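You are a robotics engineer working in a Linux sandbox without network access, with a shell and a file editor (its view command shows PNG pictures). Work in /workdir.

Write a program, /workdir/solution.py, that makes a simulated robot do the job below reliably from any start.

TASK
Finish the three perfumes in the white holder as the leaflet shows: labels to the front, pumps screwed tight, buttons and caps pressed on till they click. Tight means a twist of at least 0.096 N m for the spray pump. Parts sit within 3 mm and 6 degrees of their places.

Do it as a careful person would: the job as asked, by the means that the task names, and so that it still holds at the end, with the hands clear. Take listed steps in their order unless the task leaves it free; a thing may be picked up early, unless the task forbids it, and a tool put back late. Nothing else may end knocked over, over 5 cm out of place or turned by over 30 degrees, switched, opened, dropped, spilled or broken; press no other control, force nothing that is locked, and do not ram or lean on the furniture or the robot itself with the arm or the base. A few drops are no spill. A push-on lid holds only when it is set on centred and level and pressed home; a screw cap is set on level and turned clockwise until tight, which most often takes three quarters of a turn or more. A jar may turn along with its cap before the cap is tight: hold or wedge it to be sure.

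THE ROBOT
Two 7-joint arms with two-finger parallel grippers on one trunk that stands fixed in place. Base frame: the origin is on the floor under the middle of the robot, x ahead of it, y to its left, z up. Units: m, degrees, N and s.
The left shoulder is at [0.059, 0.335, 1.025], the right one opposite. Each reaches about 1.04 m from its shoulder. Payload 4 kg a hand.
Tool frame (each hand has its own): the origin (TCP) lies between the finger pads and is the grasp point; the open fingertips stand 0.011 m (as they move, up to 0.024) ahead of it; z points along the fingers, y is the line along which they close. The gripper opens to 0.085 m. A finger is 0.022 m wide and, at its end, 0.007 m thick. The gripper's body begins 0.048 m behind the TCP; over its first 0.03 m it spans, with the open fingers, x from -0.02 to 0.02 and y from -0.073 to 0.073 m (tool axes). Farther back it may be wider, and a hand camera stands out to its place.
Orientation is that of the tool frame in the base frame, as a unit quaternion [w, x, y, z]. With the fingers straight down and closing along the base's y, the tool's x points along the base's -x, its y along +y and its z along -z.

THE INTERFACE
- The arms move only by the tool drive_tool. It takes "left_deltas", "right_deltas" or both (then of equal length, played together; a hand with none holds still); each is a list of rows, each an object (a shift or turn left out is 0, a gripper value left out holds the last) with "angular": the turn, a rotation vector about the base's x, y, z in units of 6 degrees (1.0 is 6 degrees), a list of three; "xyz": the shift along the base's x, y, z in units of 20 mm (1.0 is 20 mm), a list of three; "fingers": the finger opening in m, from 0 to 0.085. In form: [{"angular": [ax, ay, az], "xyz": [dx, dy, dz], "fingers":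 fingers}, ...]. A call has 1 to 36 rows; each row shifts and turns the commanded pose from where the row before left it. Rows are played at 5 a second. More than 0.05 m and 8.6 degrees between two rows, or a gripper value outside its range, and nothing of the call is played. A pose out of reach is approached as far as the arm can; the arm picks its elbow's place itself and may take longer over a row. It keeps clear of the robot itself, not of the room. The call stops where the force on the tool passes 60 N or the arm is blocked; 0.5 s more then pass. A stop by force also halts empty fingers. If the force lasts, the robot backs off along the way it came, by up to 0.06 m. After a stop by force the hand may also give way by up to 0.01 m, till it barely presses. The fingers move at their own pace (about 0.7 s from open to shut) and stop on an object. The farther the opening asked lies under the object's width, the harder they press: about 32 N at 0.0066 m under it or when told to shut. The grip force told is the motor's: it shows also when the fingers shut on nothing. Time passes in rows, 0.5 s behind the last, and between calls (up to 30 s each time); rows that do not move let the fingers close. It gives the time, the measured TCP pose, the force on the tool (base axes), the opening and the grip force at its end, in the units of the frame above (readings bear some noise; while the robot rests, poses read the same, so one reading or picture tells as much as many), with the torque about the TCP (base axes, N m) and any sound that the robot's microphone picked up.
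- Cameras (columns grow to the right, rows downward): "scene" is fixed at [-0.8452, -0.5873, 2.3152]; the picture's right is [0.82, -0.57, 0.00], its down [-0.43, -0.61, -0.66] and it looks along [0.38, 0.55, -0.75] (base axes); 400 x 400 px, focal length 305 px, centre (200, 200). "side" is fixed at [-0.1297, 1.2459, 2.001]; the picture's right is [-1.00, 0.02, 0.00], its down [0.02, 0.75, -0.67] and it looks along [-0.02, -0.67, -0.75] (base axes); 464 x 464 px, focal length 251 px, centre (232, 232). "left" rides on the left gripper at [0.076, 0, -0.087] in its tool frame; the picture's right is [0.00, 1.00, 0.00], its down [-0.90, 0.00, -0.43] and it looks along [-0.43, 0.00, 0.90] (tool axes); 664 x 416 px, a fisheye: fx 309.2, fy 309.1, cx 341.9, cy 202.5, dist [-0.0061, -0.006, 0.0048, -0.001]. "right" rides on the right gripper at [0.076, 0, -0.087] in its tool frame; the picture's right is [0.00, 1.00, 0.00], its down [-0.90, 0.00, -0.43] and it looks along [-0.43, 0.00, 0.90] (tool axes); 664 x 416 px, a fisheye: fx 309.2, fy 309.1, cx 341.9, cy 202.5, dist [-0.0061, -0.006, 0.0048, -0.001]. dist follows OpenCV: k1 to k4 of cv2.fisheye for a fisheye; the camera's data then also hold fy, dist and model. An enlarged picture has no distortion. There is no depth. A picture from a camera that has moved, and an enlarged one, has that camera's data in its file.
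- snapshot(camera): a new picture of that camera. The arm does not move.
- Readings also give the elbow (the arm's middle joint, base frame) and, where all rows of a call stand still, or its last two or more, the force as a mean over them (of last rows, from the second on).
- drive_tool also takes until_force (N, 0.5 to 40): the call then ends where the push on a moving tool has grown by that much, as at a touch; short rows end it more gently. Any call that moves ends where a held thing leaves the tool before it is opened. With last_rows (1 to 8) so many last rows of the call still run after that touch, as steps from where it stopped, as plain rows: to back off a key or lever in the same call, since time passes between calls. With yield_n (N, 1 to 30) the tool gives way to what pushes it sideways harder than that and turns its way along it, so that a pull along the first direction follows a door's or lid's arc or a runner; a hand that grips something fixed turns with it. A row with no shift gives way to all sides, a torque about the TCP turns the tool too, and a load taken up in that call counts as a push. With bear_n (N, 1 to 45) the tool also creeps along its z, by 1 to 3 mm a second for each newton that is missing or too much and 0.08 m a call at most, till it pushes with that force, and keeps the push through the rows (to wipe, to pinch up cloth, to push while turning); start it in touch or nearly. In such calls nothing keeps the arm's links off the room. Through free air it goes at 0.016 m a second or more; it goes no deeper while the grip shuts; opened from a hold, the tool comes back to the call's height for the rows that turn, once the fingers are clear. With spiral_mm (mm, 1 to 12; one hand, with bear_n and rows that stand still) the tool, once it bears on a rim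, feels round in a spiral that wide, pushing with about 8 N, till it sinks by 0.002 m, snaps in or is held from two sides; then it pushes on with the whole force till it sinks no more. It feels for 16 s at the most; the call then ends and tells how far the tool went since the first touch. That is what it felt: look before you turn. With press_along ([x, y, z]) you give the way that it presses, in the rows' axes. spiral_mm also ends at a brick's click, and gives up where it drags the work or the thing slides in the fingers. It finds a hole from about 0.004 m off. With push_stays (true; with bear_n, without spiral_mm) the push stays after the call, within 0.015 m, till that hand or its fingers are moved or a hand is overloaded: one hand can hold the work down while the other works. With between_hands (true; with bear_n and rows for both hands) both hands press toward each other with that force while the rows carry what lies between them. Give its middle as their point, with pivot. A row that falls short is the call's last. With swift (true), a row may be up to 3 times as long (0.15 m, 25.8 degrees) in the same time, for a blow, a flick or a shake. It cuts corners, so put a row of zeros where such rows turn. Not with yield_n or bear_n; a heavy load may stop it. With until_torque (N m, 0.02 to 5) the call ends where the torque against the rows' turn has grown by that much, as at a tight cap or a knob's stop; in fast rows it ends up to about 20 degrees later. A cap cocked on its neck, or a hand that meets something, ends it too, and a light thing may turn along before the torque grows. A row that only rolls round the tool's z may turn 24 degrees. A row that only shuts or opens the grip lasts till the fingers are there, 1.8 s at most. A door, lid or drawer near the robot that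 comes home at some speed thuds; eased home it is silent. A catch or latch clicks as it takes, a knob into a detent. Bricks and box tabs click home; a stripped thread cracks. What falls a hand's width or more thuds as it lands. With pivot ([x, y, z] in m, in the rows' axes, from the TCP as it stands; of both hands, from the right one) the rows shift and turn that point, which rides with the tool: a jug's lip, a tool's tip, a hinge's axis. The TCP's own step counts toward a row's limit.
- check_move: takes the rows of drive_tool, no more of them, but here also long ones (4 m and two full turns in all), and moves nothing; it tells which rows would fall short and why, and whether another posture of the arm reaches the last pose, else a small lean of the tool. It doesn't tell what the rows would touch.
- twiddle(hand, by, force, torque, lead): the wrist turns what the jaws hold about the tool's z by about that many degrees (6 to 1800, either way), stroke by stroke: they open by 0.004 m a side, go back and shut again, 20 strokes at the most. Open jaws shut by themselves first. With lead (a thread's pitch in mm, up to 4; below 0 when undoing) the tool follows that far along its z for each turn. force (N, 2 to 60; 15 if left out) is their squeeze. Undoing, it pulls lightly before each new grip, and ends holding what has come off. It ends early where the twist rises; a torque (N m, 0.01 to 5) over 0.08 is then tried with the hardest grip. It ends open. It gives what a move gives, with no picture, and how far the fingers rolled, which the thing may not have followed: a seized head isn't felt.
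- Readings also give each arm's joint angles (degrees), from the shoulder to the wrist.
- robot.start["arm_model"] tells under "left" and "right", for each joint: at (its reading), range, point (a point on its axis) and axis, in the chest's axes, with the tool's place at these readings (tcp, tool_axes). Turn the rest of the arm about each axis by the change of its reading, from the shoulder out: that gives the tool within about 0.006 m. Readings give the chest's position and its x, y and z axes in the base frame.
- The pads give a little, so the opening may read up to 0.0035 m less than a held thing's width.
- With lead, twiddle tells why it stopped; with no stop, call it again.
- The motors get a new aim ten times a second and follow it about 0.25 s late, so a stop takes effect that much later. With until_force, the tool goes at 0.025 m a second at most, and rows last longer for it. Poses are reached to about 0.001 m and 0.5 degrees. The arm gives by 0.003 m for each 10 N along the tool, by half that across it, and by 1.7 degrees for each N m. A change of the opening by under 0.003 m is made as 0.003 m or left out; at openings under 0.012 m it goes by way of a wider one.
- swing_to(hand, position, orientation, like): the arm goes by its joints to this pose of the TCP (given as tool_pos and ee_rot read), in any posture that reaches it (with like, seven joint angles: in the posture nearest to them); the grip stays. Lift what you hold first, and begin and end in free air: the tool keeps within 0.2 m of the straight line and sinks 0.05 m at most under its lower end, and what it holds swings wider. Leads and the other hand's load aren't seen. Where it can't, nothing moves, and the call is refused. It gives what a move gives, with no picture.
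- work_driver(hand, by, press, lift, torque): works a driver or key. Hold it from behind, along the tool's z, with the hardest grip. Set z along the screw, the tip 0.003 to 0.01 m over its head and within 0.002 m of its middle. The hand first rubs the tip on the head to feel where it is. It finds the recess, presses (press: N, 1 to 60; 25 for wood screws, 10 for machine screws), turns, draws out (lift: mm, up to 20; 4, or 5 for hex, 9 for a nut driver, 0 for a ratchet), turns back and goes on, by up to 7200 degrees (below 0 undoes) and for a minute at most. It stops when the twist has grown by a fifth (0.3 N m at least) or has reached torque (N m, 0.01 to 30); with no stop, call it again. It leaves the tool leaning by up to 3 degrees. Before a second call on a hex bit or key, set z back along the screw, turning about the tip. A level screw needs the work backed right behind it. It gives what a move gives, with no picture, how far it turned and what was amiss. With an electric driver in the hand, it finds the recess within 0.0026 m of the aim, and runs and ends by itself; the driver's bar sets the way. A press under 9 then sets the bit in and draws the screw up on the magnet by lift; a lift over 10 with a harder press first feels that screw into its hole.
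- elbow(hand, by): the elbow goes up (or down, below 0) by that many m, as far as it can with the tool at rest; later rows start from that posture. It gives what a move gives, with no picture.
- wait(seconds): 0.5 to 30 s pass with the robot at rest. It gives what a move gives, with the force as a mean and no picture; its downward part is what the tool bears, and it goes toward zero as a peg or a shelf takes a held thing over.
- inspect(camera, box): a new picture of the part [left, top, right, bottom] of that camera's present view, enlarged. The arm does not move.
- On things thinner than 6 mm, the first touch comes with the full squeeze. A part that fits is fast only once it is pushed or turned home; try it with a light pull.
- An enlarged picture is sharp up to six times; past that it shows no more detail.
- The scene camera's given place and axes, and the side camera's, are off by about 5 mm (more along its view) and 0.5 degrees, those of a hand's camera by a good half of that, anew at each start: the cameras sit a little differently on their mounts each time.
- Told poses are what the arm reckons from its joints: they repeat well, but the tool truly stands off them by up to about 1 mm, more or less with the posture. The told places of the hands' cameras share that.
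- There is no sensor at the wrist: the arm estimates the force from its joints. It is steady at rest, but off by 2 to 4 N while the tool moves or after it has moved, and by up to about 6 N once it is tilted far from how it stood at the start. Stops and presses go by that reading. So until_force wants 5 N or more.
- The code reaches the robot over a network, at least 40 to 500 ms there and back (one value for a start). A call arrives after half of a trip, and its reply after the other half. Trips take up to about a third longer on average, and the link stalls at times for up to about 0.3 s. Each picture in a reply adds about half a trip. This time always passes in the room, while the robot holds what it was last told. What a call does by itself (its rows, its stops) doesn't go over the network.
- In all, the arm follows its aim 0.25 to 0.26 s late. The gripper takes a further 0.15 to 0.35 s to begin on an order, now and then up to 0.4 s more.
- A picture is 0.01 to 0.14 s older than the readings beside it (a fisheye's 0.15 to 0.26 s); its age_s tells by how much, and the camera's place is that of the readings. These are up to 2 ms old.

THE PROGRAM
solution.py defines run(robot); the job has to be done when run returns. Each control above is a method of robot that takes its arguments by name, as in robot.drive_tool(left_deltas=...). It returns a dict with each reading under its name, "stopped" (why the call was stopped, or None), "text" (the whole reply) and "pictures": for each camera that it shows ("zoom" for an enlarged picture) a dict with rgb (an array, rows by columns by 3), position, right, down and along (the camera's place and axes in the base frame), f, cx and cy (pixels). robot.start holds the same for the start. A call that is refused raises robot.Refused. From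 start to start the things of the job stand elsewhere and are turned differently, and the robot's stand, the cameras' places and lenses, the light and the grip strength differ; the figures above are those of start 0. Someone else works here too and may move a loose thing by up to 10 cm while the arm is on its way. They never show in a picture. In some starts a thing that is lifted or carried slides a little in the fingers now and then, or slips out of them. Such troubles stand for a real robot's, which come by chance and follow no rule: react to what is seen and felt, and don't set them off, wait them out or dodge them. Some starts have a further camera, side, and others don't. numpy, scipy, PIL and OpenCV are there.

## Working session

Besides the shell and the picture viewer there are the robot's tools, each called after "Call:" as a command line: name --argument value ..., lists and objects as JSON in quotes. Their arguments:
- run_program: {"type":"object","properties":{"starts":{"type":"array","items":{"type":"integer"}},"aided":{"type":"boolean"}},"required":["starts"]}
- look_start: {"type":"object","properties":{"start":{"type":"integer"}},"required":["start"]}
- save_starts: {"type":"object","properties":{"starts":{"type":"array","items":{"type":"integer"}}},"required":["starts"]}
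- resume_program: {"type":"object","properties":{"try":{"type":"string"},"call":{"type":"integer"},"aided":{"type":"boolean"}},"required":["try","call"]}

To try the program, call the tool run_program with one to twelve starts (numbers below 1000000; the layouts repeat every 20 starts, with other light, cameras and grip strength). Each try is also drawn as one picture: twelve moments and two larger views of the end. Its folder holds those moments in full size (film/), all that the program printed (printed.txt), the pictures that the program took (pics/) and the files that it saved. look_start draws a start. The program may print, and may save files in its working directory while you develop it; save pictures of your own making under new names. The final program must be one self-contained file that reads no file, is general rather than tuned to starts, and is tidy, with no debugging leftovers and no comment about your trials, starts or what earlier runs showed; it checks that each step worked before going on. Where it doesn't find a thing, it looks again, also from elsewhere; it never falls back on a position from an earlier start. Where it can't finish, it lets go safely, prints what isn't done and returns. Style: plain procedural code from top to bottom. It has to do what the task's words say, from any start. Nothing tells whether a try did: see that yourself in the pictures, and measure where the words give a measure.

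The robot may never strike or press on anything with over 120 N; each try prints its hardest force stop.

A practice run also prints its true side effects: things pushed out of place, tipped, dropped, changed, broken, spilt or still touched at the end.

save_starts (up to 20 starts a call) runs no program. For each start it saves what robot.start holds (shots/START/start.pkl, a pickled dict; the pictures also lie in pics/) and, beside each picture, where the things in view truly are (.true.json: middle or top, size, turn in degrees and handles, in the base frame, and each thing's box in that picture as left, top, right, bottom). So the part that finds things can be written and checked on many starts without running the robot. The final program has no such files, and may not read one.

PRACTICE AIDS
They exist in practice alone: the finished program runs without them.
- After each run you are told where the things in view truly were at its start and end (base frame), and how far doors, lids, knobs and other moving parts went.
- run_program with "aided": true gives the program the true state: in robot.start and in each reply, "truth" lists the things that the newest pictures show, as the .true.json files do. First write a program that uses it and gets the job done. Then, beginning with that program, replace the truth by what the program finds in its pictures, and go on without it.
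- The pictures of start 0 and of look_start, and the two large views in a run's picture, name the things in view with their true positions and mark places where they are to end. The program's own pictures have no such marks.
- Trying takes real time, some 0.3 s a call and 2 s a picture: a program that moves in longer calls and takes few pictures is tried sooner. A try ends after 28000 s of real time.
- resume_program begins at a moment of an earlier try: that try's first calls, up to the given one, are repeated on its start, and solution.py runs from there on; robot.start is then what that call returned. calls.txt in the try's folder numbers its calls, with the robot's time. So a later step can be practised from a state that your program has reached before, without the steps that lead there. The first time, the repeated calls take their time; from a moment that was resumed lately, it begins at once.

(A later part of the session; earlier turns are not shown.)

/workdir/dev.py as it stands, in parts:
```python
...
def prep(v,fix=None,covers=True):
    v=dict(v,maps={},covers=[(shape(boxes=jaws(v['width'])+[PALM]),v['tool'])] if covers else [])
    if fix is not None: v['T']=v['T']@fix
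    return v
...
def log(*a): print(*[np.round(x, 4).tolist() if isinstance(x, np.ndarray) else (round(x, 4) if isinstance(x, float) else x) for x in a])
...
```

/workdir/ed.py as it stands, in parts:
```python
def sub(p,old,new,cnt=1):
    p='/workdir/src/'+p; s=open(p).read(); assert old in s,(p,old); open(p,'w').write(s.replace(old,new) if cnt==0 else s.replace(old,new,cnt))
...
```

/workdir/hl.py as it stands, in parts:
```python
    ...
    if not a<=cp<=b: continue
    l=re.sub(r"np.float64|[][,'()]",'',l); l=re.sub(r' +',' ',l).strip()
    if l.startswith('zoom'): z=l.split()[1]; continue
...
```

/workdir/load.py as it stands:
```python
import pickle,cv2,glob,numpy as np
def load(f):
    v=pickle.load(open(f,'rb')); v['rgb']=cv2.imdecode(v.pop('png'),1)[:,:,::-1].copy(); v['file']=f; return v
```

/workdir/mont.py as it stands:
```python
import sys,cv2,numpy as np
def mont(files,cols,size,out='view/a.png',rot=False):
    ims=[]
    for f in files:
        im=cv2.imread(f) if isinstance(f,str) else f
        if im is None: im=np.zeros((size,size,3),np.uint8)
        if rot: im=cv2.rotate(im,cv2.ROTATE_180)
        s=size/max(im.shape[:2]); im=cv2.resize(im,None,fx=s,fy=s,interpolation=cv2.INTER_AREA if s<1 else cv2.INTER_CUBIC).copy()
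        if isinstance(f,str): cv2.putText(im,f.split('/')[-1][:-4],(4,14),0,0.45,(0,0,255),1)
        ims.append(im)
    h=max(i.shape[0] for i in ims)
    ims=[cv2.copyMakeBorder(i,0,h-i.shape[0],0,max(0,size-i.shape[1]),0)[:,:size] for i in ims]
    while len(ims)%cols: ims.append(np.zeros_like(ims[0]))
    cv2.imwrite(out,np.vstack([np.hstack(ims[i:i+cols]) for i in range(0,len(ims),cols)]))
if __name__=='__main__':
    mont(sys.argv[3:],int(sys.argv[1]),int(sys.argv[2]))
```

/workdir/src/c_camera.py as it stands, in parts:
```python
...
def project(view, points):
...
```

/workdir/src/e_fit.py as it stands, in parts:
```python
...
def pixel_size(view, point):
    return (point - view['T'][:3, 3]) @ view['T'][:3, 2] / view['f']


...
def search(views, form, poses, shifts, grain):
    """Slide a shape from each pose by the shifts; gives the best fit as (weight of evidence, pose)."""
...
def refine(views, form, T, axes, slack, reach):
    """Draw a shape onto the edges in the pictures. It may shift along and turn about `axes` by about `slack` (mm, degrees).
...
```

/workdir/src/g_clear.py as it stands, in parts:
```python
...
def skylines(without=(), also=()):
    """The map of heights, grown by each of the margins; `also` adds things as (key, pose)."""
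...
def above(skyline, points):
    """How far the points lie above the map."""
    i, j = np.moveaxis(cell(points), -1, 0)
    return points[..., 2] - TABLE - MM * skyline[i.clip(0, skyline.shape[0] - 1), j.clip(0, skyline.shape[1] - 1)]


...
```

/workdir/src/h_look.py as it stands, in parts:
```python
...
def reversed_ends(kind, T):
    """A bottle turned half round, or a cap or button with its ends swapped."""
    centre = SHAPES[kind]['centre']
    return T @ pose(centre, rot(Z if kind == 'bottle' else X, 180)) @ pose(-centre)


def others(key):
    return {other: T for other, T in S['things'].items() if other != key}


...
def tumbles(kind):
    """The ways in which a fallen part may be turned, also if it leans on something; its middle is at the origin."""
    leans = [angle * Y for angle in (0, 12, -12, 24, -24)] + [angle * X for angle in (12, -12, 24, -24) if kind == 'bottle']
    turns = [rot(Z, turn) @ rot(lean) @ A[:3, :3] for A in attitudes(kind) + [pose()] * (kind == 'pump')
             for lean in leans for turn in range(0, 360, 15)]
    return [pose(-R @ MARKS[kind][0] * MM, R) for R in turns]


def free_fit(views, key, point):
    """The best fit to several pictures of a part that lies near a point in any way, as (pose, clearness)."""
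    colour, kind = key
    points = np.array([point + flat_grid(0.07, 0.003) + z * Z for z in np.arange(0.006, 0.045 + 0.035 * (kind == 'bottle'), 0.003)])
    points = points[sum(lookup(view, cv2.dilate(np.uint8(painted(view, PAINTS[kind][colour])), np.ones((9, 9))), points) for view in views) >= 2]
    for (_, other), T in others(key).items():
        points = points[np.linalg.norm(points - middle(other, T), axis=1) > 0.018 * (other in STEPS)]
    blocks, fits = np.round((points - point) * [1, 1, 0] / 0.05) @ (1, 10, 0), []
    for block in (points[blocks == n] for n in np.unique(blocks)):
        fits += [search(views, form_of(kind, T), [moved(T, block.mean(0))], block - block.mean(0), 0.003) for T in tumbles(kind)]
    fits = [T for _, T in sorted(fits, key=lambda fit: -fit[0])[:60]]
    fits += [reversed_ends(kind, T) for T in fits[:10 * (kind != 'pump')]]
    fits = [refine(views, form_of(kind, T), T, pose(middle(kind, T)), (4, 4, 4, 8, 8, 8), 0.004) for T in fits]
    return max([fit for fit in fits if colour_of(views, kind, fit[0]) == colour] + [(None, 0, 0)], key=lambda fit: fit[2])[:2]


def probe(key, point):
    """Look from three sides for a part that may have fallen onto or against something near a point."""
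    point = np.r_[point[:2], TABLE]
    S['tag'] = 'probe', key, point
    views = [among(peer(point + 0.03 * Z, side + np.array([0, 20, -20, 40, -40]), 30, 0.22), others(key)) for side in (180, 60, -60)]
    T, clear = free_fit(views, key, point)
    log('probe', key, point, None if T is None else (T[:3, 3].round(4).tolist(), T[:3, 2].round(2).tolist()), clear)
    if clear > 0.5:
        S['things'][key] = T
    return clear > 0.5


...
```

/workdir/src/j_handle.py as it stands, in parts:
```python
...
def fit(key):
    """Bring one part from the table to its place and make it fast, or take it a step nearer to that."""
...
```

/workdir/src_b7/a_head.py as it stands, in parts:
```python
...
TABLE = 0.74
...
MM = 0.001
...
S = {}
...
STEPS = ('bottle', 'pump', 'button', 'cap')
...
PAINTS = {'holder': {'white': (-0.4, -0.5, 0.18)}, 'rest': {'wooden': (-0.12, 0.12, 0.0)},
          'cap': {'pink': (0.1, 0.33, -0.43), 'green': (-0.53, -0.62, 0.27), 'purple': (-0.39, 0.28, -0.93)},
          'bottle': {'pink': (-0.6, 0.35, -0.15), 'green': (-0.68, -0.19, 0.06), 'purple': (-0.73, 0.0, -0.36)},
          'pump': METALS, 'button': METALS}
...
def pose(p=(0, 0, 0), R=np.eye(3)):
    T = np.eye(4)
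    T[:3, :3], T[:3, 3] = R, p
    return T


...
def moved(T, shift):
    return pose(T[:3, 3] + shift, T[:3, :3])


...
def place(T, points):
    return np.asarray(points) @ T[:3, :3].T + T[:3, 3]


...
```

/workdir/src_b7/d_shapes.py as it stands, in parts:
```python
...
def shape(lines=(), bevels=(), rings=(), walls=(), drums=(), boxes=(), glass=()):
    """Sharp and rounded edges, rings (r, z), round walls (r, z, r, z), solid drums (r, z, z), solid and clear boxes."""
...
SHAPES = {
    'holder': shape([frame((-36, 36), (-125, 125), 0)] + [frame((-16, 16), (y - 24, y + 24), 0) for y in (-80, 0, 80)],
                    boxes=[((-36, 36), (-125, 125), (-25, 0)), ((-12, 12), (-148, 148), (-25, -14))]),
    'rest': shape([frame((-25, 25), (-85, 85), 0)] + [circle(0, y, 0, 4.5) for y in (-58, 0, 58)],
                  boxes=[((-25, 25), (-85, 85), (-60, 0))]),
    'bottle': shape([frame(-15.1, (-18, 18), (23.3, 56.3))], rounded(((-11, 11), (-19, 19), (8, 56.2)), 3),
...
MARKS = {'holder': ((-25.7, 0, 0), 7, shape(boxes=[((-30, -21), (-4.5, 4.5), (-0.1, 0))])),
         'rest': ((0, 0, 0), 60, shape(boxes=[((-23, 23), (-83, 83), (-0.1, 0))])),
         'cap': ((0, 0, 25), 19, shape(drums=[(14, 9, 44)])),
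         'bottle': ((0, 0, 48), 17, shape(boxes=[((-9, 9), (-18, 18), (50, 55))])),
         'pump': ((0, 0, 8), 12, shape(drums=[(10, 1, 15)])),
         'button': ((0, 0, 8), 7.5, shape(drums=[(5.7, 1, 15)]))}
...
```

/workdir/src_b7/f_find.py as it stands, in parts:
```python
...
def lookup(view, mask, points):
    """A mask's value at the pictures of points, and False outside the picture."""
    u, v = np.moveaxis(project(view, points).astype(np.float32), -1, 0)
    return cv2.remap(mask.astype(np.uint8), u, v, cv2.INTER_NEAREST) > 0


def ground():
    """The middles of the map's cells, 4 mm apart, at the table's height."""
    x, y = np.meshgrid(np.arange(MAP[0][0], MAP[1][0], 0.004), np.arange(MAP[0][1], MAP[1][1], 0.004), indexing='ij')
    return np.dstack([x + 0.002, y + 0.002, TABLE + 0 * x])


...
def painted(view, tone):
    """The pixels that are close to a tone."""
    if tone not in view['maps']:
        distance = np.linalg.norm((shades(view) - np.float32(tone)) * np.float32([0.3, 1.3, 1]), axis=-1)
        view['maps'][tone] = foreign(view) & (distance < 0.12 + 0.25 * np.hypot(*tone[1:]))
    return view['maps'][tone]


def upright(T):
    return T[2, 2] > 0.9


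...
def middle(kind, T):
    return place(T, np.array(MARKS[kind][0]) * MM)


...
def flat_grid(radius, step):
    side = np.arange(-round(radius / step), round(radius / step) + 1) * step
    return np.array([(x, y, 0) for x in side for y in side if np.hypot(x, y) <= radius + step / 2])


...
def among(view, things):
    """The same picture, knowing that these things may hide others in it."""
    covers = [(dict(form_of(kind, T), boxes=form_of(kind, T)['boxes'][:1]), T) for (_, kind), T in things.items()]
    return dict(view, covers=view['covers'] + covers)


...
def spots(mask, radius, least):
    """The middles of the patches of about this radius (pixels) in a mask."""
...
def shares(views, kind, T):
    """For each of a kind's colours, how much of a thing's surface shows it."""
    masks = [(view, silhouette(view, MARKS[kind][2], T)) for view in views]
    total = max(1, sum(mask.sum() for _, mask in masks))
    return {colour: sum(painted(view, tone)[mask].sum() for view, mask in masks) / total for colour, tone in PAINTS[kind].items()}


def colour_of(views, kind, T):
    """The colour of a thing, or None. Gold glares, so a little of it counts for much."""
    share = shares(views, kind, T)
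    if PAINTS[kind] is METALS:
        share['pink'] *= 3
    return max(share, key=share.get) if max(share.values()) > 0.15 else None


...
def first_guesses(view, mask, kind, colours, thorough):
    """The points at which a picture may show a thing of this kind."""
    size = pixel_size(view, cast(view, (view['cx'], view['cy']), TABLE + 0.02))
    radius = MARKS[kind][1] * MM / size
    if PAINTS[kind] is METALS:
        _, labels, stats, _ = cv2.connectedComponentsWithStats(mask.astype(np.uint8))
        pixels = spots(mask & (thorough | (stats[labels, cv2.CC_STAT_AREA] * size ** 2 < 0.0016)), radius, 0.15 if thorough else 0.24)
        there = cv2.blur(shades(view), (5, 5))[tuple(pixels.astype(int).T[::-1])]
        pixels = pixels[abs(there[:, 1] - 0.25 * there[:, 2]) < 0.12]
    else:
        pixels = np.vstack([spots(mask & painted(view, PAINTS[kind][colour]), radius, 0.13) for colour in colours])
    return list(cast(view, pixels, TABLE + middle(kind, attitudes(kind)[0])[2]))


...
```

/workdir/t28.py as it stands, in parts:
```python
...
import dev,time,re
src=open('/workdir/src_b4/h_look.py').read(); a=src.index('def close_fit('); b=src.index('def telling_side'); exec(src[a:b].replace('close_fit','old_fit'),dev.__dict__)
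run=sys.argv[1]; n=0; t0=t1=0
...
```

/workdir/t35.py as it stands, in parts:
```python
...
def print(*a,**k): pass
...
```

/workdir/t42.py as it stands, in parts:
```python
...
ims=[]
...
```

```bash
cd /workdir && for d in runs/032_*; do echo == $d; grep -E "^(probe|DROP|TROUBLE|push|CHECKPOINT)" $d/log.txt | sed 's/np.float64//g' | cut -c1-170 | grep -v CHECKPOINT | head -24; done | head -190
```

```text
== runs/032_start2000
DROP ('purple', 'bottle') [0.6589, 0.1348, 0.7892] holder [0.6864, 0.2293, 0.765]
TROUBLE purple bottle dropped for practice
probe ('purple', 'bottle') [0.6589, 0.1348, 0.74] ([0.6605, 0.1324, 0.7651], [-0.01, 0.01, 1.0]) 0.3893
probe ('purple', 'bottle') [0.6868, 0.1493, 0.74] ([0.6606, 0.1341, 0.7641], [-0.0, 0.0, 1.0]) 0.4281
probe ('purple', 'bottle') [0.6864, 0.2293, 0.74] ([0.7264, 0.2278, 0.7534], [-0.99, 0.01, -0.1]) 0.3517
probe ('purple', 'bottle') [0.686, 0.3093, 0.74] ([0.692, 0.3323, 0.739], [-0.0, -0.98, 0.21]) 0.0
TROUBLE purple bottle it is nowhere to be seen
DROP ('green', 'bottle') [0.5949, 0.164, 0.7685] holder [0.6864, 0.2293, 0.765]
TROUBLE green bottle dropped for practice
probe ('purple', 'bottle') [0.6868, 0.1493, 0.74] None 0
probe ('purple', 'bottle') [0.6864, 0.2293, 0.74] ([0.6894, 0.2523, 0.736], [-0.0, -0.98, 0.21]) 0.0
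probe ('purple', 'bottle') [0.686, 0.3093, 0.74] ([0.686, 0.3393, 0.752], [-0.0, -1.0, 0.0]) 0.0
TROUBLE purple bottle it is nowhere to be seen
DROP ('pink', 'bottle') [0.7082, 0.3359, 0.7813] holder [0.6864, 0.2293, 0.765]
TROUBLE pink bottle dropped for practice
probe ('pink', 'bottle') [0.7082, 0.3359, 0.74] ([0.7081, 0.3359, 0.7639], [0.0, 0.0, 1.0]) 0.4954
probe ('pink', 'bottle') [0.6868, 0.1493, 0.74] None 0
probe ('pink', 'bottle') [0.6864, 0.2293, 0.74] None 0
probe ('pink', 'bottle') [0.686, 0.3093, 0.74] ([0.7085, 0.3365, 0.7652], [-0.01, 0.01, 1.0]) 0.5018
DROP ('green', 'pump') [0.6519, 0.2484, 0.8479] holder [0.6858, 0.2298, 0.765]
TROUBLE green pump dropped for practice
probe ('green', 'pump') [0.6519, 0.2484, 0.74] None 0
DROP ('pink', 'pump') [0.6603, 0.323, 0.8874] holder [0.6858, 0.2298, 0.765]
TROUBLE pink pump dropped for practice
== runs/032_start2001
TROUBLE holder the left camera does not show its fingers
== runs/032_start2003
DROP ('purple', 'bottle') [0.6719, 0.0711, 0.7905] holder [0.6835, 0.1284, 0.7648]
TROUBLE purple bottle dropped for practice
probe ('purple', 'bottle') [0.6719, 0.0711, 0.74] ([0.6714, 0.0725, 0.7649], [-0.0, -0.01, 1.0]) 0.4433
probe ('purple', 'bottle') [0.6836, 0.0484, 0.74] ([0.6715, 0.0735, 0.7642], [0.0, -0.01, 1.0]) 0.5114
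DROP ('green', 'bottle') [0.6805, 0.1227, 0.8569] holder [0.6835, 0.1284, 0.7648]
TROUBLE green bottle dropped for practice
probe ('green', 'bottle') [0.6805, 0.1227, 0.74] ([0.6852, 0.1233, 0.7567], [-0.0, 0.4, 0.92]) 0.4985
probe ('green', 'bottle') [0.6836, 0.0484, 0.74] ([0.6838, 0.1687, 0.781], [0.03, -0.99, 0.11]) 0.3089
probe ('green', 'bottle') [0.6835, 0.1284, 0.74] ([0.6851, 0.1231, 0.7561], [-0.01, 0.4, 0.92]) 0.4773
probe ('green', 'bottle') [0.6834, 0.2084, 0.74] ([0.6845, 0.1223, 0.7569], [0.0, 0.41, 0.91]) 0.4435
TROUBLE green bottle it is nowhere to be seen
probe ('green', 'bottle') [0.6853, 0.051, 0.74] None 0
probe ('green', 'bottle') [0.6852, 0.131, 0.74] ([0.6843, 0.1231, 0.7564], [0.0, 0.41, 0.91]) 0.4598
probe ('green', 'bottle') [0.6851, 0.211, 0.74] ([0.6848, 0.1232, 0.7563], [-0.0, 0.4, 0.92]) 0.4678
TROUBLE green bottle it is nowhere to be seen
DROP ('purple', 'pump') [0.6833, 0.0599, 0.9043] holder [0.685, 0.1304, 0.7648]
TROUBLE purple pump dropped for practice
probe ('purple', 'pump') [0.6833, 0.0599, 0.74] None 0
DROP ('pink', 'pump') [0.707, 0.2152, 0.8931] holder [0.685, 0.1304, 0.7648]
TROUBLE pink pump dropped for practice
probe ('pink', 'pump') [0.707, 0.2152, 0.74] ([0.745, 0.2388, 0.7554], [0.69, 0.64, -0.33]) 0.421
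TROUBLE purple pump a move was stopped: stopped in row 6 (left hand): the held thing left the tool; the commanded pose is now the measured one
probe ('purple', 'pump') [0.6046, 0.2461, 0.74] ([0.5813, 0.2898, 0.7575], [0.89, -0.02, -0.46]) 0.4828
probe ('purple', 'pump') [0.6851, 0.0504, 0.74] None 0
== runs/032_start2004
DROP ('pink', 'bottle') [0.6755, 0.0289, 0.8345] holder [0.6849, -0.0204, 0.7649]
TROUBLE pink bottle dropped for practice
probe ('pink', 'bottle') [0.6755, 0.0289, 0.74] ([0.675, 0.0282, 0.7642], [-0.0, 0.0, 1.0]) 0.5079
DROP ('purple', 'bottle') [0.5949, -0.1738, 0.7771] holder [0.6849, -0.0204, 0.7649]
TROUBLE purple bottle dropped for practice
probe ('purple', 'bottle') [0.5949, -0.1738, 0.74] ([0.6473, -0.23, 0.7378], [-0.02, 0.18, 0.98]) 0.356
probe ('purple', 'bottle') [0.6848, -0.1004, 0.74] None 0
probe ('purple', 'bottle') [0.6849, -0.0204, 0.74] None 0
probe ('purple', 'bottle') [0.6849, 0.0596, 0.74] ([0.6807, 0.0896, 0.7561], [0.0, -1.0, -0.0]) 0.3004
TROUBLE purple bottle it is nowhere to be seen
probe ('purple', 'bottle') [0.6858, -0.0998, 0.74] None 0
probe ('purple', 'bottle') [0.6856, -0.0198, 0.74] ([0.7036, -0.0018, 0.749], [0.0, 1.0, 0.0]) 0.0
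probe ('purple', 'bottle') [0.6854, 0.0602, 0.74] ([0.7299, 0.061, 0.7527], [-1.0, -0.0, -0.03]) 0.3461
TROUBLE purple bottle it is nowhere to be seen
DROP ('green', 'pump') [0.6512, -0.0221, 0.8444] holder [0.6856, -0.0198, 0.7649]
TROUBLE green pump dropped for practice
probe ('green', 'pump') [0.6512, -0.0221, 0.74] None 0
DROP ('pink', 'pump') [0.6888, 0.0407, 0.8816] holder [0.6856, -0.0198, 0.7649]
TROUBLE pink pump dropped for practice
probe ('pink', 'pump') [0.6888, 0.0407, 0.74] None 0
== runs/032_start2005
DROP ('purple', 'bottle') [0.644, 0.0383, 0.7847] holder [0.686, 0.0797, 0.7649]
TROUBLE purple bottle dropped for practice
probe ('purple', 'bottle') [0.644, 0.0383, 0.74] None 0
probe ('purple', 'bottle') [0.6859, -0.0003, 0.74] None 0
probe ('purple', 'bottle') [0.686, 0.0797, 0.74] None 0
probe ('purple', 'bottle') [0.6861, 0.1597, 0.74] None 0
TROUBLE purple bottle it is nowhere to be seen
TROUBLE purple bottle it is no longer there
DROP ('pink', 'bottle') [0.6612, 0.1287, 0.8311] holder [0.6851, 0.0797, 0.7649]
TROUBLE pink bottle dropped for practice
probe ('pink', 'bottle') [0.6612, 0.1287, 0.74] ([0.6612, 0.1283, 0.7641], [-0.0, 0.0, 1.0]) 0.5468
TROUBLE purple bottle a move was stopped: stopped in row 11 (left hand): the held thing left the tool; the commanded pose is now the measured one
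probe ('purple', 'bottle') [0.5774, 0.2309, 0.74] None 0
TROUBLE purple bottle it is no longer there
probe ('purple', 'bottle') [0.685, -0.0005, 0.74] None 0
probe ('purple', 'bottle') [0.685, 0.0795, 0.74] None 0
probe ('purple', 'bottle') [0.6851, 0.1595, 0.74] ([0.7278, 0.1564, 0.7599], [-0.97, 0.0, -0.26]) 0.3279
TROUBLE purple bottle it is nowhere to be seen
== runs/032_start2006
DROP ('purple', 'bottle') [0.5942, -0.1014, 0.779] holder [0.684, -0.0203, 0.7649]
TROUBLE purple bottle dropped for practice
probe ('purple', 'bottle') [0.5942, -0.1014, 0.74] ([0.599, -0.1187, 0.7641], [-0.04, -1.0, -0.01]) 0.4003
TROUBLE purple pump a move was stopped: stopped in row 4 (right hand): the held thing left the tool; the commanded pose is now the measured one
probe ('purple', 'pump') [0.5588, -0.3452, 0.74] ([0.5516, -0.3373, 0.7766], [-0.23, -0.87, -0.43]) 0.5249
TROUBLE green pump a move was stopped: stopped in row 6 (right hand): the held thing left the tool; the commanded pose is now the measured one
probe ('green', 'pump') [0.6288, -0.1887, 0.74] ([0.6038, -0.2018, 0.756], [0.73, -0.63, -0.26]) 0.4065
DROP ('green', 'pump') [0.6547, -0.0376, 0.8444] holder [0.6853, -0.0206, 0.7649]
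TROUBLE green pump dropped for practice
probe ('green', 'pump') [0.6547, -0.0376, 0.74] None 0
probe ('green', 'pump') [0.6853, -0.1006, 0.74] ([0.6834, -0.0303, 0.7478], [-0.18, -0.1, 0.98]) 0.3983
probe ('green', 'pump') [0.6853, -0.0206, 0.74] None 0
probe ('green', 'pump') [0.6854, 0.0594, 0.74] None 0
TROUBLE green pump it is nowhere to be seen
probe ('green', 'pump') [0.6853, -0.1006, 0.74] ([0.6772, -0.0304, 0.7458], [0.02, -0.23, 0.97]) 0.2512
probe ('green', 'pump') [0.6853, -0.0206, 0.74] ([0.6623, -0.0204, 0.7461], [-0.19, -0.0, 0.98]) 0.3202
probe ('green', 'pump') [0.6854, 0.0594, 0.74] ([0.6457, 0.0204, 0.7519], [0.97, -0.0, -0.23]) 0.3275
TROUBLE green pump it is nowhere to be seen
== runs/032_start2009
DROP ('purple', 'bottle') [0.6836, -0.0371, 0.7792] holder [0.6855, 0.0291, 0.7649]
TROUBLE purple bottle dropped for practice
probe ('purple', 'bottle') [0.6836, -0.0371, 0.74] ([0.6837, -0.0271, 0.7696], [0.0, -0.92, 0.4]) 0.3746
probe ('purple', 'bottle') [0.6855, -0.0509, 0.74] None 0
probe ('purple', 'bottle') [0.6855, 0.0291, 0.74] ([0.684, -0.0864, 0.7939], [0.01, 0.92, -0.39]) 0.3717
probe ('purple', 'bottle') [0.6856, 0.1091, 0.74] ([0.6856, 0.1391, 0.752], [-0.0, -1.0, 0.0]) 0.0
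TROUBLE purple bottle it is nowhere to be seen
probe ('purple', 'bottle') [0.6848, -0.0502, 0.74] ([0.6849, -0.0271, 0.7678], [-0.01, -0.91, 0.41]) 0.3471
probe ('purple', 'bottle') [0.6848, 0.0298, 0.74] ([0.6837, -0.0821, 0.79], [0.01, 0.88, -0.48]) 0.3608
probe ('purple', 'bottle') [0.6848, 0.1098, 0.74] ([0.6417, 0.0856, 0.747], [1.0, 0.0, 0.04]) 0.8742
probe ('purple', 'bottle') [0.6855, -0.0503, 0.74] ([0.6853, -0.0253, 0.7666], [-0.02, -0.91, 0.41]) 0.3148
probe ('purple', 'bottle') [0.6855, 0.0297, 0.74] ([0.6841, -0.086, 0.7909], [0.01, 0.93, -0.36]) 0.4041
probe ('purple', 'bottle') [0.6856, 0.1097, 0.74] ([0.7272, 0.1044, 0.7592], [-0.97, -0.01, -0.23]) 0.3577
TROUBLE purple bottle it is nowhere to be seen
DROP ('green', 'pump') [0.6554, 0.0205, 0.8455] holder [0.6855, 0.0297, 0.7649]
TROUBLE green pump dropped for practice
probe ('green', 'pump') [0.6554, 0.0205, 0.74] ([0.663, 0.0278, 0.743], [-0.02, 0.19, 0.98]) 0.3137
probe ('green', 'pump') [0.6855, -0.0503, 0.74] ([0.6887, -0.0366, 0.7517], [-0.06, 0.79, -0.61]) 0.334
probe ('green', 'pump') [0.6855, 0.0297, 0.74] ([0.6631, 0.0301, 0.7437], [-0.18, -0.01, 0.98]) 0.2947
probe ('green', 'pump') [0.6856, 0.1097, 0.74] None 0
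TROUBLE green pump it is nowhere to be seen
TROUBLE pink pump a move was stopped: stopped in row 27 (right hand): the held thing left the tool; the commanded pose is now the measured one
TROUBLE green pump a move was stopped: the pose is out of reach
probe ('green', 'pump') [0.6855, -0.0503, 0.74] None 0
== runs/032_start2010
DROP ('purple', 'bottle') [0.5962, -0.1466, 0.7873] holder [0.6867, -0.0221, 0.765]
TROUBLE purple bottle dropped for practice
probe ('purple', 'bottle') [0.5962, -0.1466, 0.74] None 0
DROP ('green', 'bottle') [0.6784, -0.0228, 0.7902] holder [0.6867, -0.0221, 0.765]
TROUBLE green bottle dropped for practice
probe ('green', 'bottle') [0.6784, -0.0228, 0.74] None 0
probe ('green', 'bottle') [0.6869, -0.1021, 0.74] None 0
probe ('green', 'bottle') [0.6867, -0.0221, 0.74] None 0
probe ('green', 'bottle') [0.6864, 0.0579, 0.74] None 0
TROUBLE green bottle it is nowhere to be seen
DROP ('pink', 'bottle') [0.5946, 0.1047, 0.7761] holder [0.6867, -0.0221, 0.765]
TROUBLE pink bottle dropped for practice
probe ('green', 'bottle') [0.6869, -0.1021, 0.74] None 0
probe ('green', 'bottle') [0.6867, -0.0221, 0.74] None 0
probe ('green', 'bottle') [0.6864, 0.0579, 0.74] None 0
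TROUBLE green bottle it is nowhere to be seen
DROP ('purple', 'pump') [0.6441, -0.1116, 0.8347] holder [0.6844, -0.0207, 0.765]
TROUBLE purple pump dropped for practice
probe ('purple', 'pump') [0.6441, -0.1116, 0.74] None 0
DROP ('pink', 'pump') [0.7036, 0.0415, 0.881] holder [0.6844, -0.0207, 0.765]
TROUBLE pink pump dropped for practice
probe ('pink', 'pump') [0.7036, 0.0415, 0.74] None 0
probe ('pink', 'pump') [0.6844, -0.1007, 0.74] None 0
probe ('pink', 'pump') [0.6844, -0.0207, 0.74] None 0
== runs/032_start2011
DROP ('purple', 'bottle') [0.5968, 0.1327, 0.8205] holder [0.6855, 0.2293, 0.7649]
TROUBLE purple bottle dropped for practice
probe ('purple', 'bottle') [0.5968, 0.1327, 0.74] None 0
probe ('purple', 'bottle') [0.6855, 0.1493, 0.74] None 0
probe ('purple', 'bottle') [0.6855, 0.2293, 0.74] None 0
probe ('purple', 'bottle') [0.6856, 0.3093, 0.74] ([0.6886, 0.3363, 0.746], [-0.0, -1.0, 0.0]) 0.0
TROUBLE purple bottle it is nowhere to be seen
DROP ('green', 'bottle') [0.7056, 0.252, 0.7846] holder [0.6855, 0.2293, 0.7649]
TROUBLE green bottle dropped for practice
probe ('purple', 'bottle') [0.6855, 0.1493, 0.74] None 0
probe ('purple', 'bottle') [0.6855, 0.2293, 0.74] None 0
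probe ('purple', 'bottle') [0.6856, 0.3093, 0.74] ([0.6856, 0.3363, 0.749], [-0.0, -1.0, 0.0]) 0.0
TROUBLE purple bottle it is nowhere to be seen
DROP ('pink', 'bottle') [0.6802, 0.3158, 0.825] holder [0.6855, 0.2293, 0.7649]
TROUBLE pink bottle dropped for practice
probe ('pink', 'bottle') [0.6802, 0.3158, 0.74] ([0.6807, 0.3155, 0.7644], [-0.0, 0.0, 1.0]) 0.4974
probe ('pink', 'bottle') [0.6855, 0.1493, 0.74] None 0
probe ('pink', 'bottle') [0.6855, 0.2293, 0.74] None 0
probe ('pink', 'bottle') [0.6856, 0.3093, 0.74] ([0.6804, 0.3151, 0.7643], [0.0, 0.0, 1.0]) 0.6039
probe ('green', 'bottle') [0.7056, 0.252, 0.74] ([0.7057, 0.2519, 0.7632], [-0.0, -0.0, 1.0]) 0.5256
DROP ('green', 'pump') [0.6536, 0.239, 0.8495] holder [0.6849, 0.2296, 0.7649]
TROUBLE green pump dropped for practice
probe ('green', 'pump') [0.6536, 0.239, 0.74] None 0
DROP ('pink', 'pump') [0.6819, 0.3228, 0.9008] holder [0.6849, 0.2296, 0.7649]
== runs/032_start2014
DROP ('purple', 'bottle') [0.6697, -0.0169, 0.791] holder [0.6849, 0.0794, 0.765]
TROUBLE purple bottle dropped for practice
probe ('purple', 'bottle') [0.6697, -0.0169, 0.74] ([0.6695, -0.0173, 0.7647], [-0.0, 0.0, 1.0]) 0.4333
```

```bash
cd /workdir && cat > t45.py <<'EOF'
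# index of probes: run, first view number, key, point, truth near
exec(open("/workdir/dev.py").read())
NAME={'bottle':'square bottle','pump':'spray pump','button':'spray button','cap':'tall overcap'}
out=[]
for d in sorted(glob.glob('runs/032_*')+glob.glob('runs/033_*')):
    zs=[]
    for l in open(d+'/log.txt'):
        if l.startswith('  zoom'): zs.append(int(l.split()[1]))
        if l.startswith('probe'):
            vs=[pickle.load(open(f'{d}/v{n:03d}.pkl','rb')) for n in zs[-3:]]
            _,key,point=vs[0]['tag']; th=vs[0]['world']['things']
            near={}
            for v in vs:
                for t in v['truth'] or []:
                    c=np.array(t['centre'])
                    if t['name']==NAME[key[1]] and np.linalg.norm((c-point)[:2])<0.1 and all(np.linalg.norm((c-middle(k[1],T))[:2])>0.017 for k,T in th.items() if k[1]==key[1] and k!=key): near[tuple(c.round(3))]=t
            out.append(dict(d=d,z=zs[-3:],key=key,point=point,truth=list(near.values())[:1]))
pickle.dump(out,open('/tmp/probes.pkl','wb'))
print([o for o in out if o['truth']][0]['truth'])
seen=set()
for i,o in enumerate(out):
    for t in o['truth']:
        k=(o['d'],tuple(np.round(t['centre'],2)))
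        if k not in seen: print(i,o['d'][-4:],o['z'][0],*o['key'],'d=%.0f'%(1000*np.linalg.norm((t['centre']-o['point'])[:2])),np.round(t['centre'],3),t.get('tilt'))
        seen.add(k)
print(len(out),sum(bool(o['truth']) for o in out))
EOF
python t45.py
```

```text
[{'name': 'square bottle', 'centre': [0.66, 0.134, 0.804], 'size': [0.046, 0.03, 0.08], 'yaw': -86.0, 'tilt': 0, 'foot_top_z': [0.764, 0.844]}]
0 2000 25 purple bottle d=1 [0.66  0.134 0.804] 0
7 2000 117 pink bottle d=1 [0.708 0.337 0.804] 0
12 2000 189 pink pump d=9 [0.662 0.314 0.804] 12
19 2003 18 purple bottle d=2 [0.672 0.073 0.804] 0
21 2003 68 green bottle d=17 [0.685 0.139 0.793] 24
29 2003 158 pink pump d=33 [0.736 0.231 0.759] 108
30 2003 178 purple pump d=34 [0.578 0.267 0.757] 104
34 2004 28 pink bottle d=1 [0.675 0.028 0.804] 0
35 2004 40 purple bottle d=68 [ 0.559 -0.231  0.755] 90
44 2005 18 purple bottle d=99 [0.555 0.081 0.755] 90
48 2005 174 pink bottle d=1 [0.661 0.128 0.804] 0
49 2005 186 purple bottle d=18 [0.595 0.227 0.762] 106
53 2006 18 purple bottle d=58 [ 0.598 -0.159  0.763] 90
54 2006 56 purple pump d=1 [ 0.56  -0.346  0.787] 0
55 2006 68 green pump d=35 [ 0.594 -0.193  0.757] 104
56 2006 103 green pump d=11 [ 0.665 -0.034  0.804] 12
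63 2009 18 purple bottle d=26 [ 0.684 -0.063  0.784] 66
84 2010 26 purple bottle d=75 [ 0.608 -0.221  0.763] 90
85 2010 40 green bottle d=58 [ 0.621 -0.018  0.766] 119
93 2010 170 pink pump d=6 [0.707 0.047 0.804] 12
97 2010 215 purple pump d=21 [0.559 0.028 0.758] 106
108 2011 129 pink bottle d=1 [0.681 0.316 0.804] 0
112 2011 160 green bottle d=0 [0.706 0.252 0.804] 0
113 2011 190 green pump d=99 [0.555 0.241 0.757] 104
115 2014 18 purple bottle d=0 [ 0.67  -0.017  0.804] 0
117 2014 70 green bottle d=68 [0.578 0.126 0.763] 90
118 2014 107 purple pump d=99 [ 0.59  -0.043  0.757] 104
119 2014 130 green pump d=60 [0.723 0.116 0.764] 123
124 2014 213 green pump d=63 [0.622 0.079 0.758] 106
126 71
```

```bash
cd /workdir && cat > t46.py <<'EOF'
exec(open("/workdir/dev.py").read())
P=pickle.load(open('/tmp/probes.pkl','rb')); ims=[]
for i in map(int,sys.argv[1:]):
    o=P[i]
    for n in o['z']:
        v=prep(load(f"{o['d']}/v{n:03d}.pkl")); c=np.array(o['truth'][0]['centre']); p=project(v,c); h=int(0.06/pixel_size(v,c))
        im=cv2.getRectSubPix(v['rgb'][:,:,::-1].copy(),(2*h,2*h),tuple(map(float,p))); im=cv2.resize(im,(330,330)); cv2.putText(im,str(i),(5,24),0,0.8,(0,0,255),2); ims.append(im)
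mont(ims,6,330)
EOF
python t46.py 0 21 35 49 53 63 85 117 12 56
```

```text
(no output)
```

View /workdir/view/a.png

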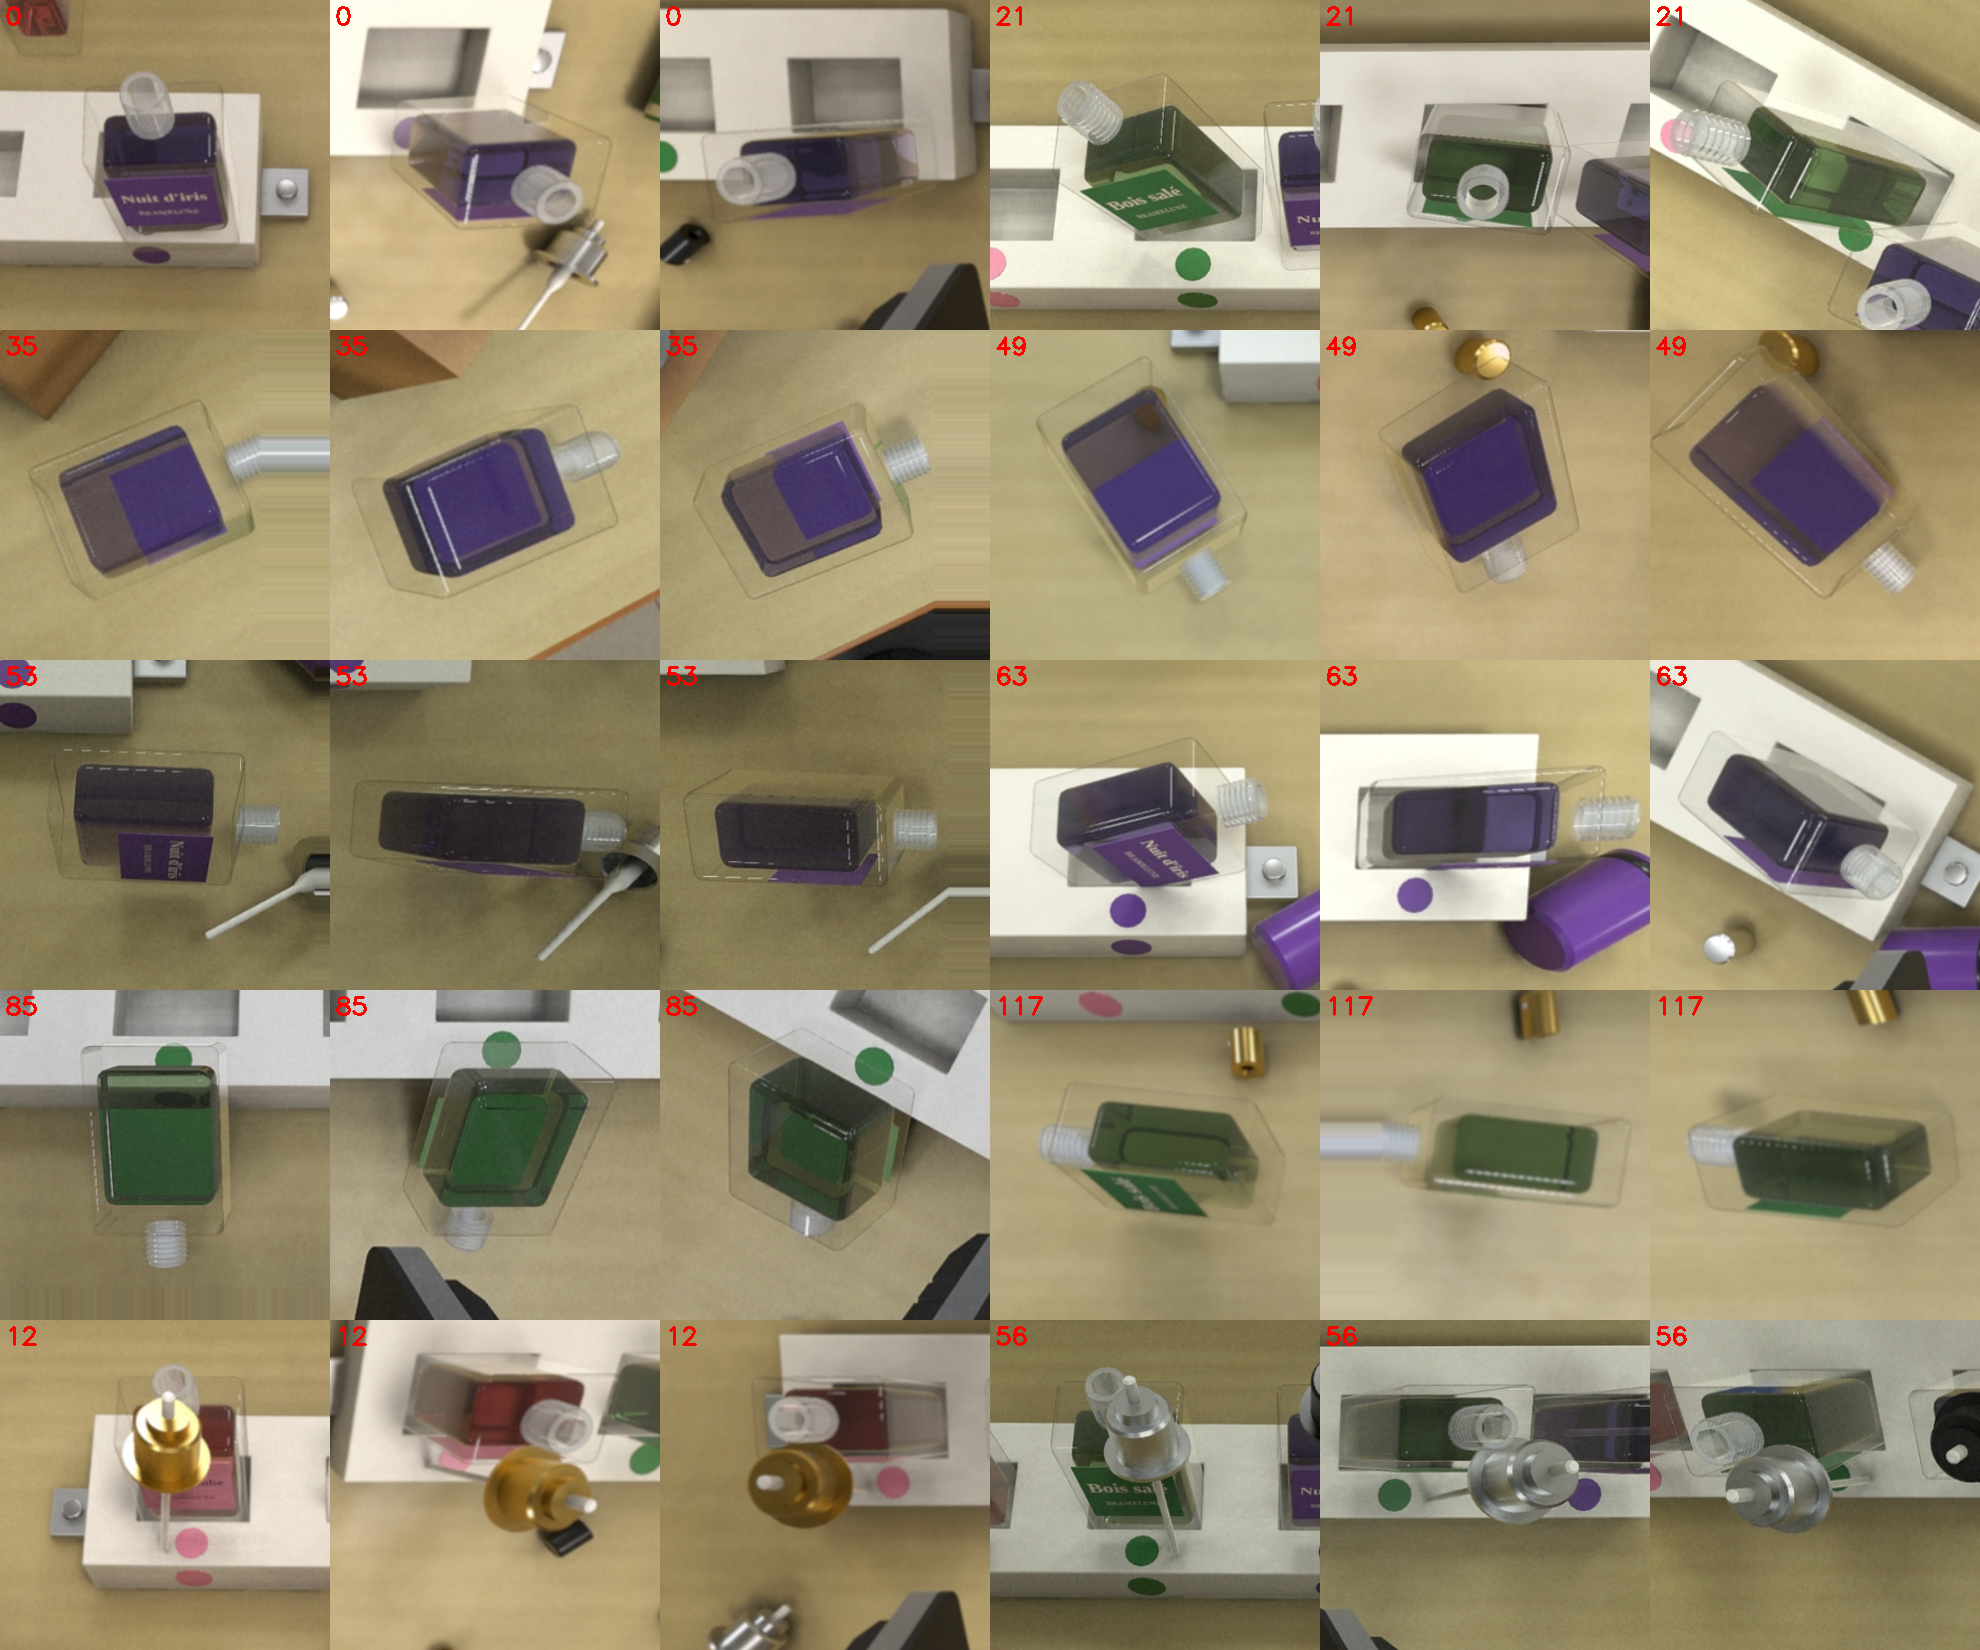

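```bash
cd /workdir && python - <<'EOF'
from ed import *
sub('f_find.py','''def upright(T):
''','''def coloured(view, colour, kind, fallen):
    """The pixels in a thing's colour. A bottle that has fallen over may show only its label, which matches its cap."""
    liquid, label = (np.array(PAINTS[name][colour]) for name in (kind, 'cap' if kind == 'bottle' and fallen else kind))
    return np.any([painted(view, tuple(tone)) for tone in np.linspace(liquid, label, 3)], 0)


def upright(T):
''')
sub('f_find.py','''    return {colour: sum(painted(view, tone)[mask].sum() for view, mask in masks) / total for colour, tone in PAINTS[kind].items()}
''','''    return {colour: sum(coloured(view, colour, kind, not upright(T))[mask].sum() for view, mask in masks) / total for colour in PAINTS[kind]}
''')
sub('f_find.py',"spots(mask & painted(view, PAINTS[kind][colour]), radius, 0.13)","spots(mask & coloured(view, colour, kind, thorough), radius, 0.13)")
block('h_look.py','def free_fit(','def probe(','''def free_fit(views, key, point):
    """The best fit to several pictures of a part that lies near a point in any way, as (clearness, pose)."""
    colour, kind = key
    points = np.array([point + flat_grid(0.07, 0.003) + z * Z for z in np.arange(0.006, 0.1, 0.003)])
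    masks = [cv2.dilate(np.uint8(coloured(view, colour, kind, True)), np.ones((9, 9))) for view in views]
    points = points[sum(lookup(view, mask, points) for view, mask in zip(views, masks)) >= 2]
    points = points[above(cv2.dilate(skylines([key])[0], np.ones((81, 81))), points) < 0.01 + 2 * MARKS[kind][1] * MM + 0.01 * (kind == 'bottle')]
    for (_, other), T in others(key).items():
        points = points[np.linalg.norm(points - middle(other, T), axis=1) > 0.016 * (other in STEPS)]
    blocks, rough = np.round((points - point - 0.025 * Z) / 0.05) @ (1, 10, 100), []
    for block in (points[blocks == n] for n in np.unique(blocks)):
        rough += [search(views, SHAPES[kind], [moved(T, block.mean(0))], block - block.mean(0), 0.003) for T in tumbles(kind)]
    rough = [T for _, T in sorted(rough, key=lambda fit: -fit[0]) if place(T, SHAPES[kind]['corners'])[:, 2].min() > TABLE - 0.008][:60]
    fits = [(0, 0, None)]
    for T in rough + [reversed_ends(kind, T) for T in rough[:15 * (kind != 'pump')]]:
        T = refine(views, SHAPES[kind], T, pose(middle(kind, T)), (4, 4, 4, 8, 8, 8), 0.004)[0]
        # The pictures do not agree to the millimetre, so each is judged by itself.
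        _, clear, evidence = zip(*(refine([view], SHAPES[kind], T, view['T'], (2, 2, 0, 0, 0, 0), 0.002) for view in views))
        if colour_of(views, kind, T) == colour:
            fits.append((sum(evidence), np.median(clear), T))
    return max(fits, key=lambda fit: fit[0])[1:]


''')
EOF
cat > t47.py <<'EOF'
exec(open("/workdir/dev.py").read())
import time
P=pickle.load(open('/tmp/probes.pkl','rb'))
def one(i):
    o=P[i]; vs=[load(f"{o['d']}/v{n:03d}.pkl") for n in o['z']]; S.update(vs[0]['world']); S['clutter']=np.zeros(ground().shape[:2],np.uint16)
    key=o['key']; views=[among(prep(v),others(key)) for v in vs]; t=time.time()
    c,T=free_fit(views,key,o['point']); tr=o['truth'][0] if o['truth'] else None
    cen=None if T is None else place(T,SHAPES[key[1]]['centre'])
    print(i,*key,'%ds'%(time.time()-t),'clear %.2f'%c,'NEG' if tr is None else 'd=%.0f tilt %d'%(1000*np.linalg.norm((tr['centre']-o['point'])[:2]),tr['tilt']),
          '' if T is None else ('tilt %d'%np.degrees(np.arccos(T[2,2])),(1000*(cen-tr['centre'])).round().tolist() if tr else cen.round(3).tolist(),T[:3,0].round(1).tolist()),flush=True)
    return views,T
if __name__=='__main__':
    for i in map(int,sys.argv[1:]): one(i)
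EOF
cat > p3.sh <<'EOF'
f=$1; shift; A=(); B=(); n=0; for i in "$@"; do if ((n++%2)); then A+=($i); else B+=($i); fi; done
(OMP_NUM_THREADS=1 python $f "${A[@]}" > /tmp/a.txt 2>&1 &  OMP_NUM_THREADS=1 python $f "${B[@]}" > /tmp/b.txt 2>&1; wait); cat /tmp/a.txt /tmp/b.txt | sort -n
EOF
bash p3.sh t47.py 0 7 12 19 21 29 30 34 35 48 49 53 54 55 56 63 84 85 93 97 108 112 115 117 119 124
```

```text
0 purple bottle 41s clear 0.46 d=1 tilt 0 ('tilt 1', [0.0, -1.0, 1.0], [1.0, 0.1, 0.0])
7 pink bottle 28s clear 0.59 d=1 tilt 0 ('tilt 0', [0.0, -1.0, 0.0], [1.0, 0.0, 0.0])
12 pink pump 10s clear 0.39 d=9 tilt 12 ('tilt 11', [0.0, -0.0, 0.0], [-0.5, 0.8, 0.2])
19 purple bottle 50s clear 0.57 d=2 tilt 0 ('tilt 0', [-1.0, -1.0, 0.0], [1.0, 0.1, 0.0])
21 green bottle 26s clear 0.53 d=17 tilt 24 ('tilt 23', [0.0, 0.0, 0.0], [1.0, -0.0, 0.0])
29 pink pump 9s clear 0.50 d=33 tilt 108 ('tilt 109', [-0.0, -1.0, 1.0], [0.2, 0.2, 0.9])
30 purple pump 11s clear 0.56 d=34 tilt 104 ('tilt 117', [-8.0, 23.0, 6.0], [0.5, 0.0, 0.9])
34 pink bottle 33s clear 0.57 d=1 tilt 0 ('tilt 0', [0.0, 0.0, 0.0], [1.0, -0.1, 0.0])
35 purple bottle 42s clear 0.42 d=68 tilt 90 ('tilt 89', [1.0, -0.0, -0.0], [0.1, -0.0, 1.0])
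48 pink bottle 24s clear 0.58 d=1 tilt 0 ('tilt 0', [0.0, 0.0, 0.0], [1.0, 0.0, 0.0])
49 purple bottle 36s clear 0.40 d=18 tilt 106 ('tilt 107', [-0.0, -0.0, -1.0], [-0.3, -0.1, 1.0])
53 purple bottle 38s clear 0.43 d=58 tilt 90 ('tilt 91', [-1.0, 0.0, 2.0], [1.0, -0.0, -0.0])
54 purple pump 11s clear 0.57 d=1 tilt 0 ('tilt 0', [0.0, 1.0, 1.0], [-0.0, 1.0, 0.0])
55 green pump 14s clear 0.48 d=35 tilt 104 ('tilt 104', [0.0, -0.0, 2.0], [0.2, -0.2, 1.0])
56 green pump 18s clear 0.44 d=11 tilt 12 ('tilt 11', [0.0, -1.0, 2.0], [0.9, -0.3, -0.2])
63 purple bottle 37s clear 0.44 d=26 tilt 66 ('tilt 66', [-0.0, -1.0, 2.0], [1.0, 0.0, 0.0])
84 purple bottle 32s clear 0.31 d=75 tilt 90 ('tilt 89', [-5.0, 16.0, 0.0], [0.9, 0.3, -0.0])
85 green bottle 21s clear 0.39 d=58 tilt 119 ('tilt 118', [-1.0, 1.0, 1.0], [-0.5, -0.1, 0.9])
93 pink pump 9s clear 0.48 d=6 tilt 12 ('tilt 11', [-1.0, 1.0, 1.0], [-0.5, 0.8, -0.2])
97 purple pump 10s clear 0.54 d=21 tilt 106 ('tilt 106', [-0.0, 1.0, 0.0], [0.1, -0.2, 1.0])
108 pink bottle 31s clear 0.59 d=1 tilt 0 ('tilt 0', [-0.0, -0.0, 0.0], [1.0, -0.1, 0.0])
112 green bottle 47s clear 0.61 d=0 tilt 0 ('tilt 0', [-0.0, -0.0, -1.0], [1.0, -0.0, -0.0])
115 purple bottle 48s clear 0.57 d=0 tilt 0 ('tilt 0', [-1.0, -0.0, 1.0], [1.0, -0.1, 0.0])
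117 green bottle 31s clear 0.40 d=68 tilt 90 ('tilt 88', [-0.0, -1.0, -0.0], [1.0, -0.1, 0.0])
119 green pump 24s clear 0.00 d=60 tilt 123 
124 green pump 26s clear 0.00 d=63 tilt 106 
```

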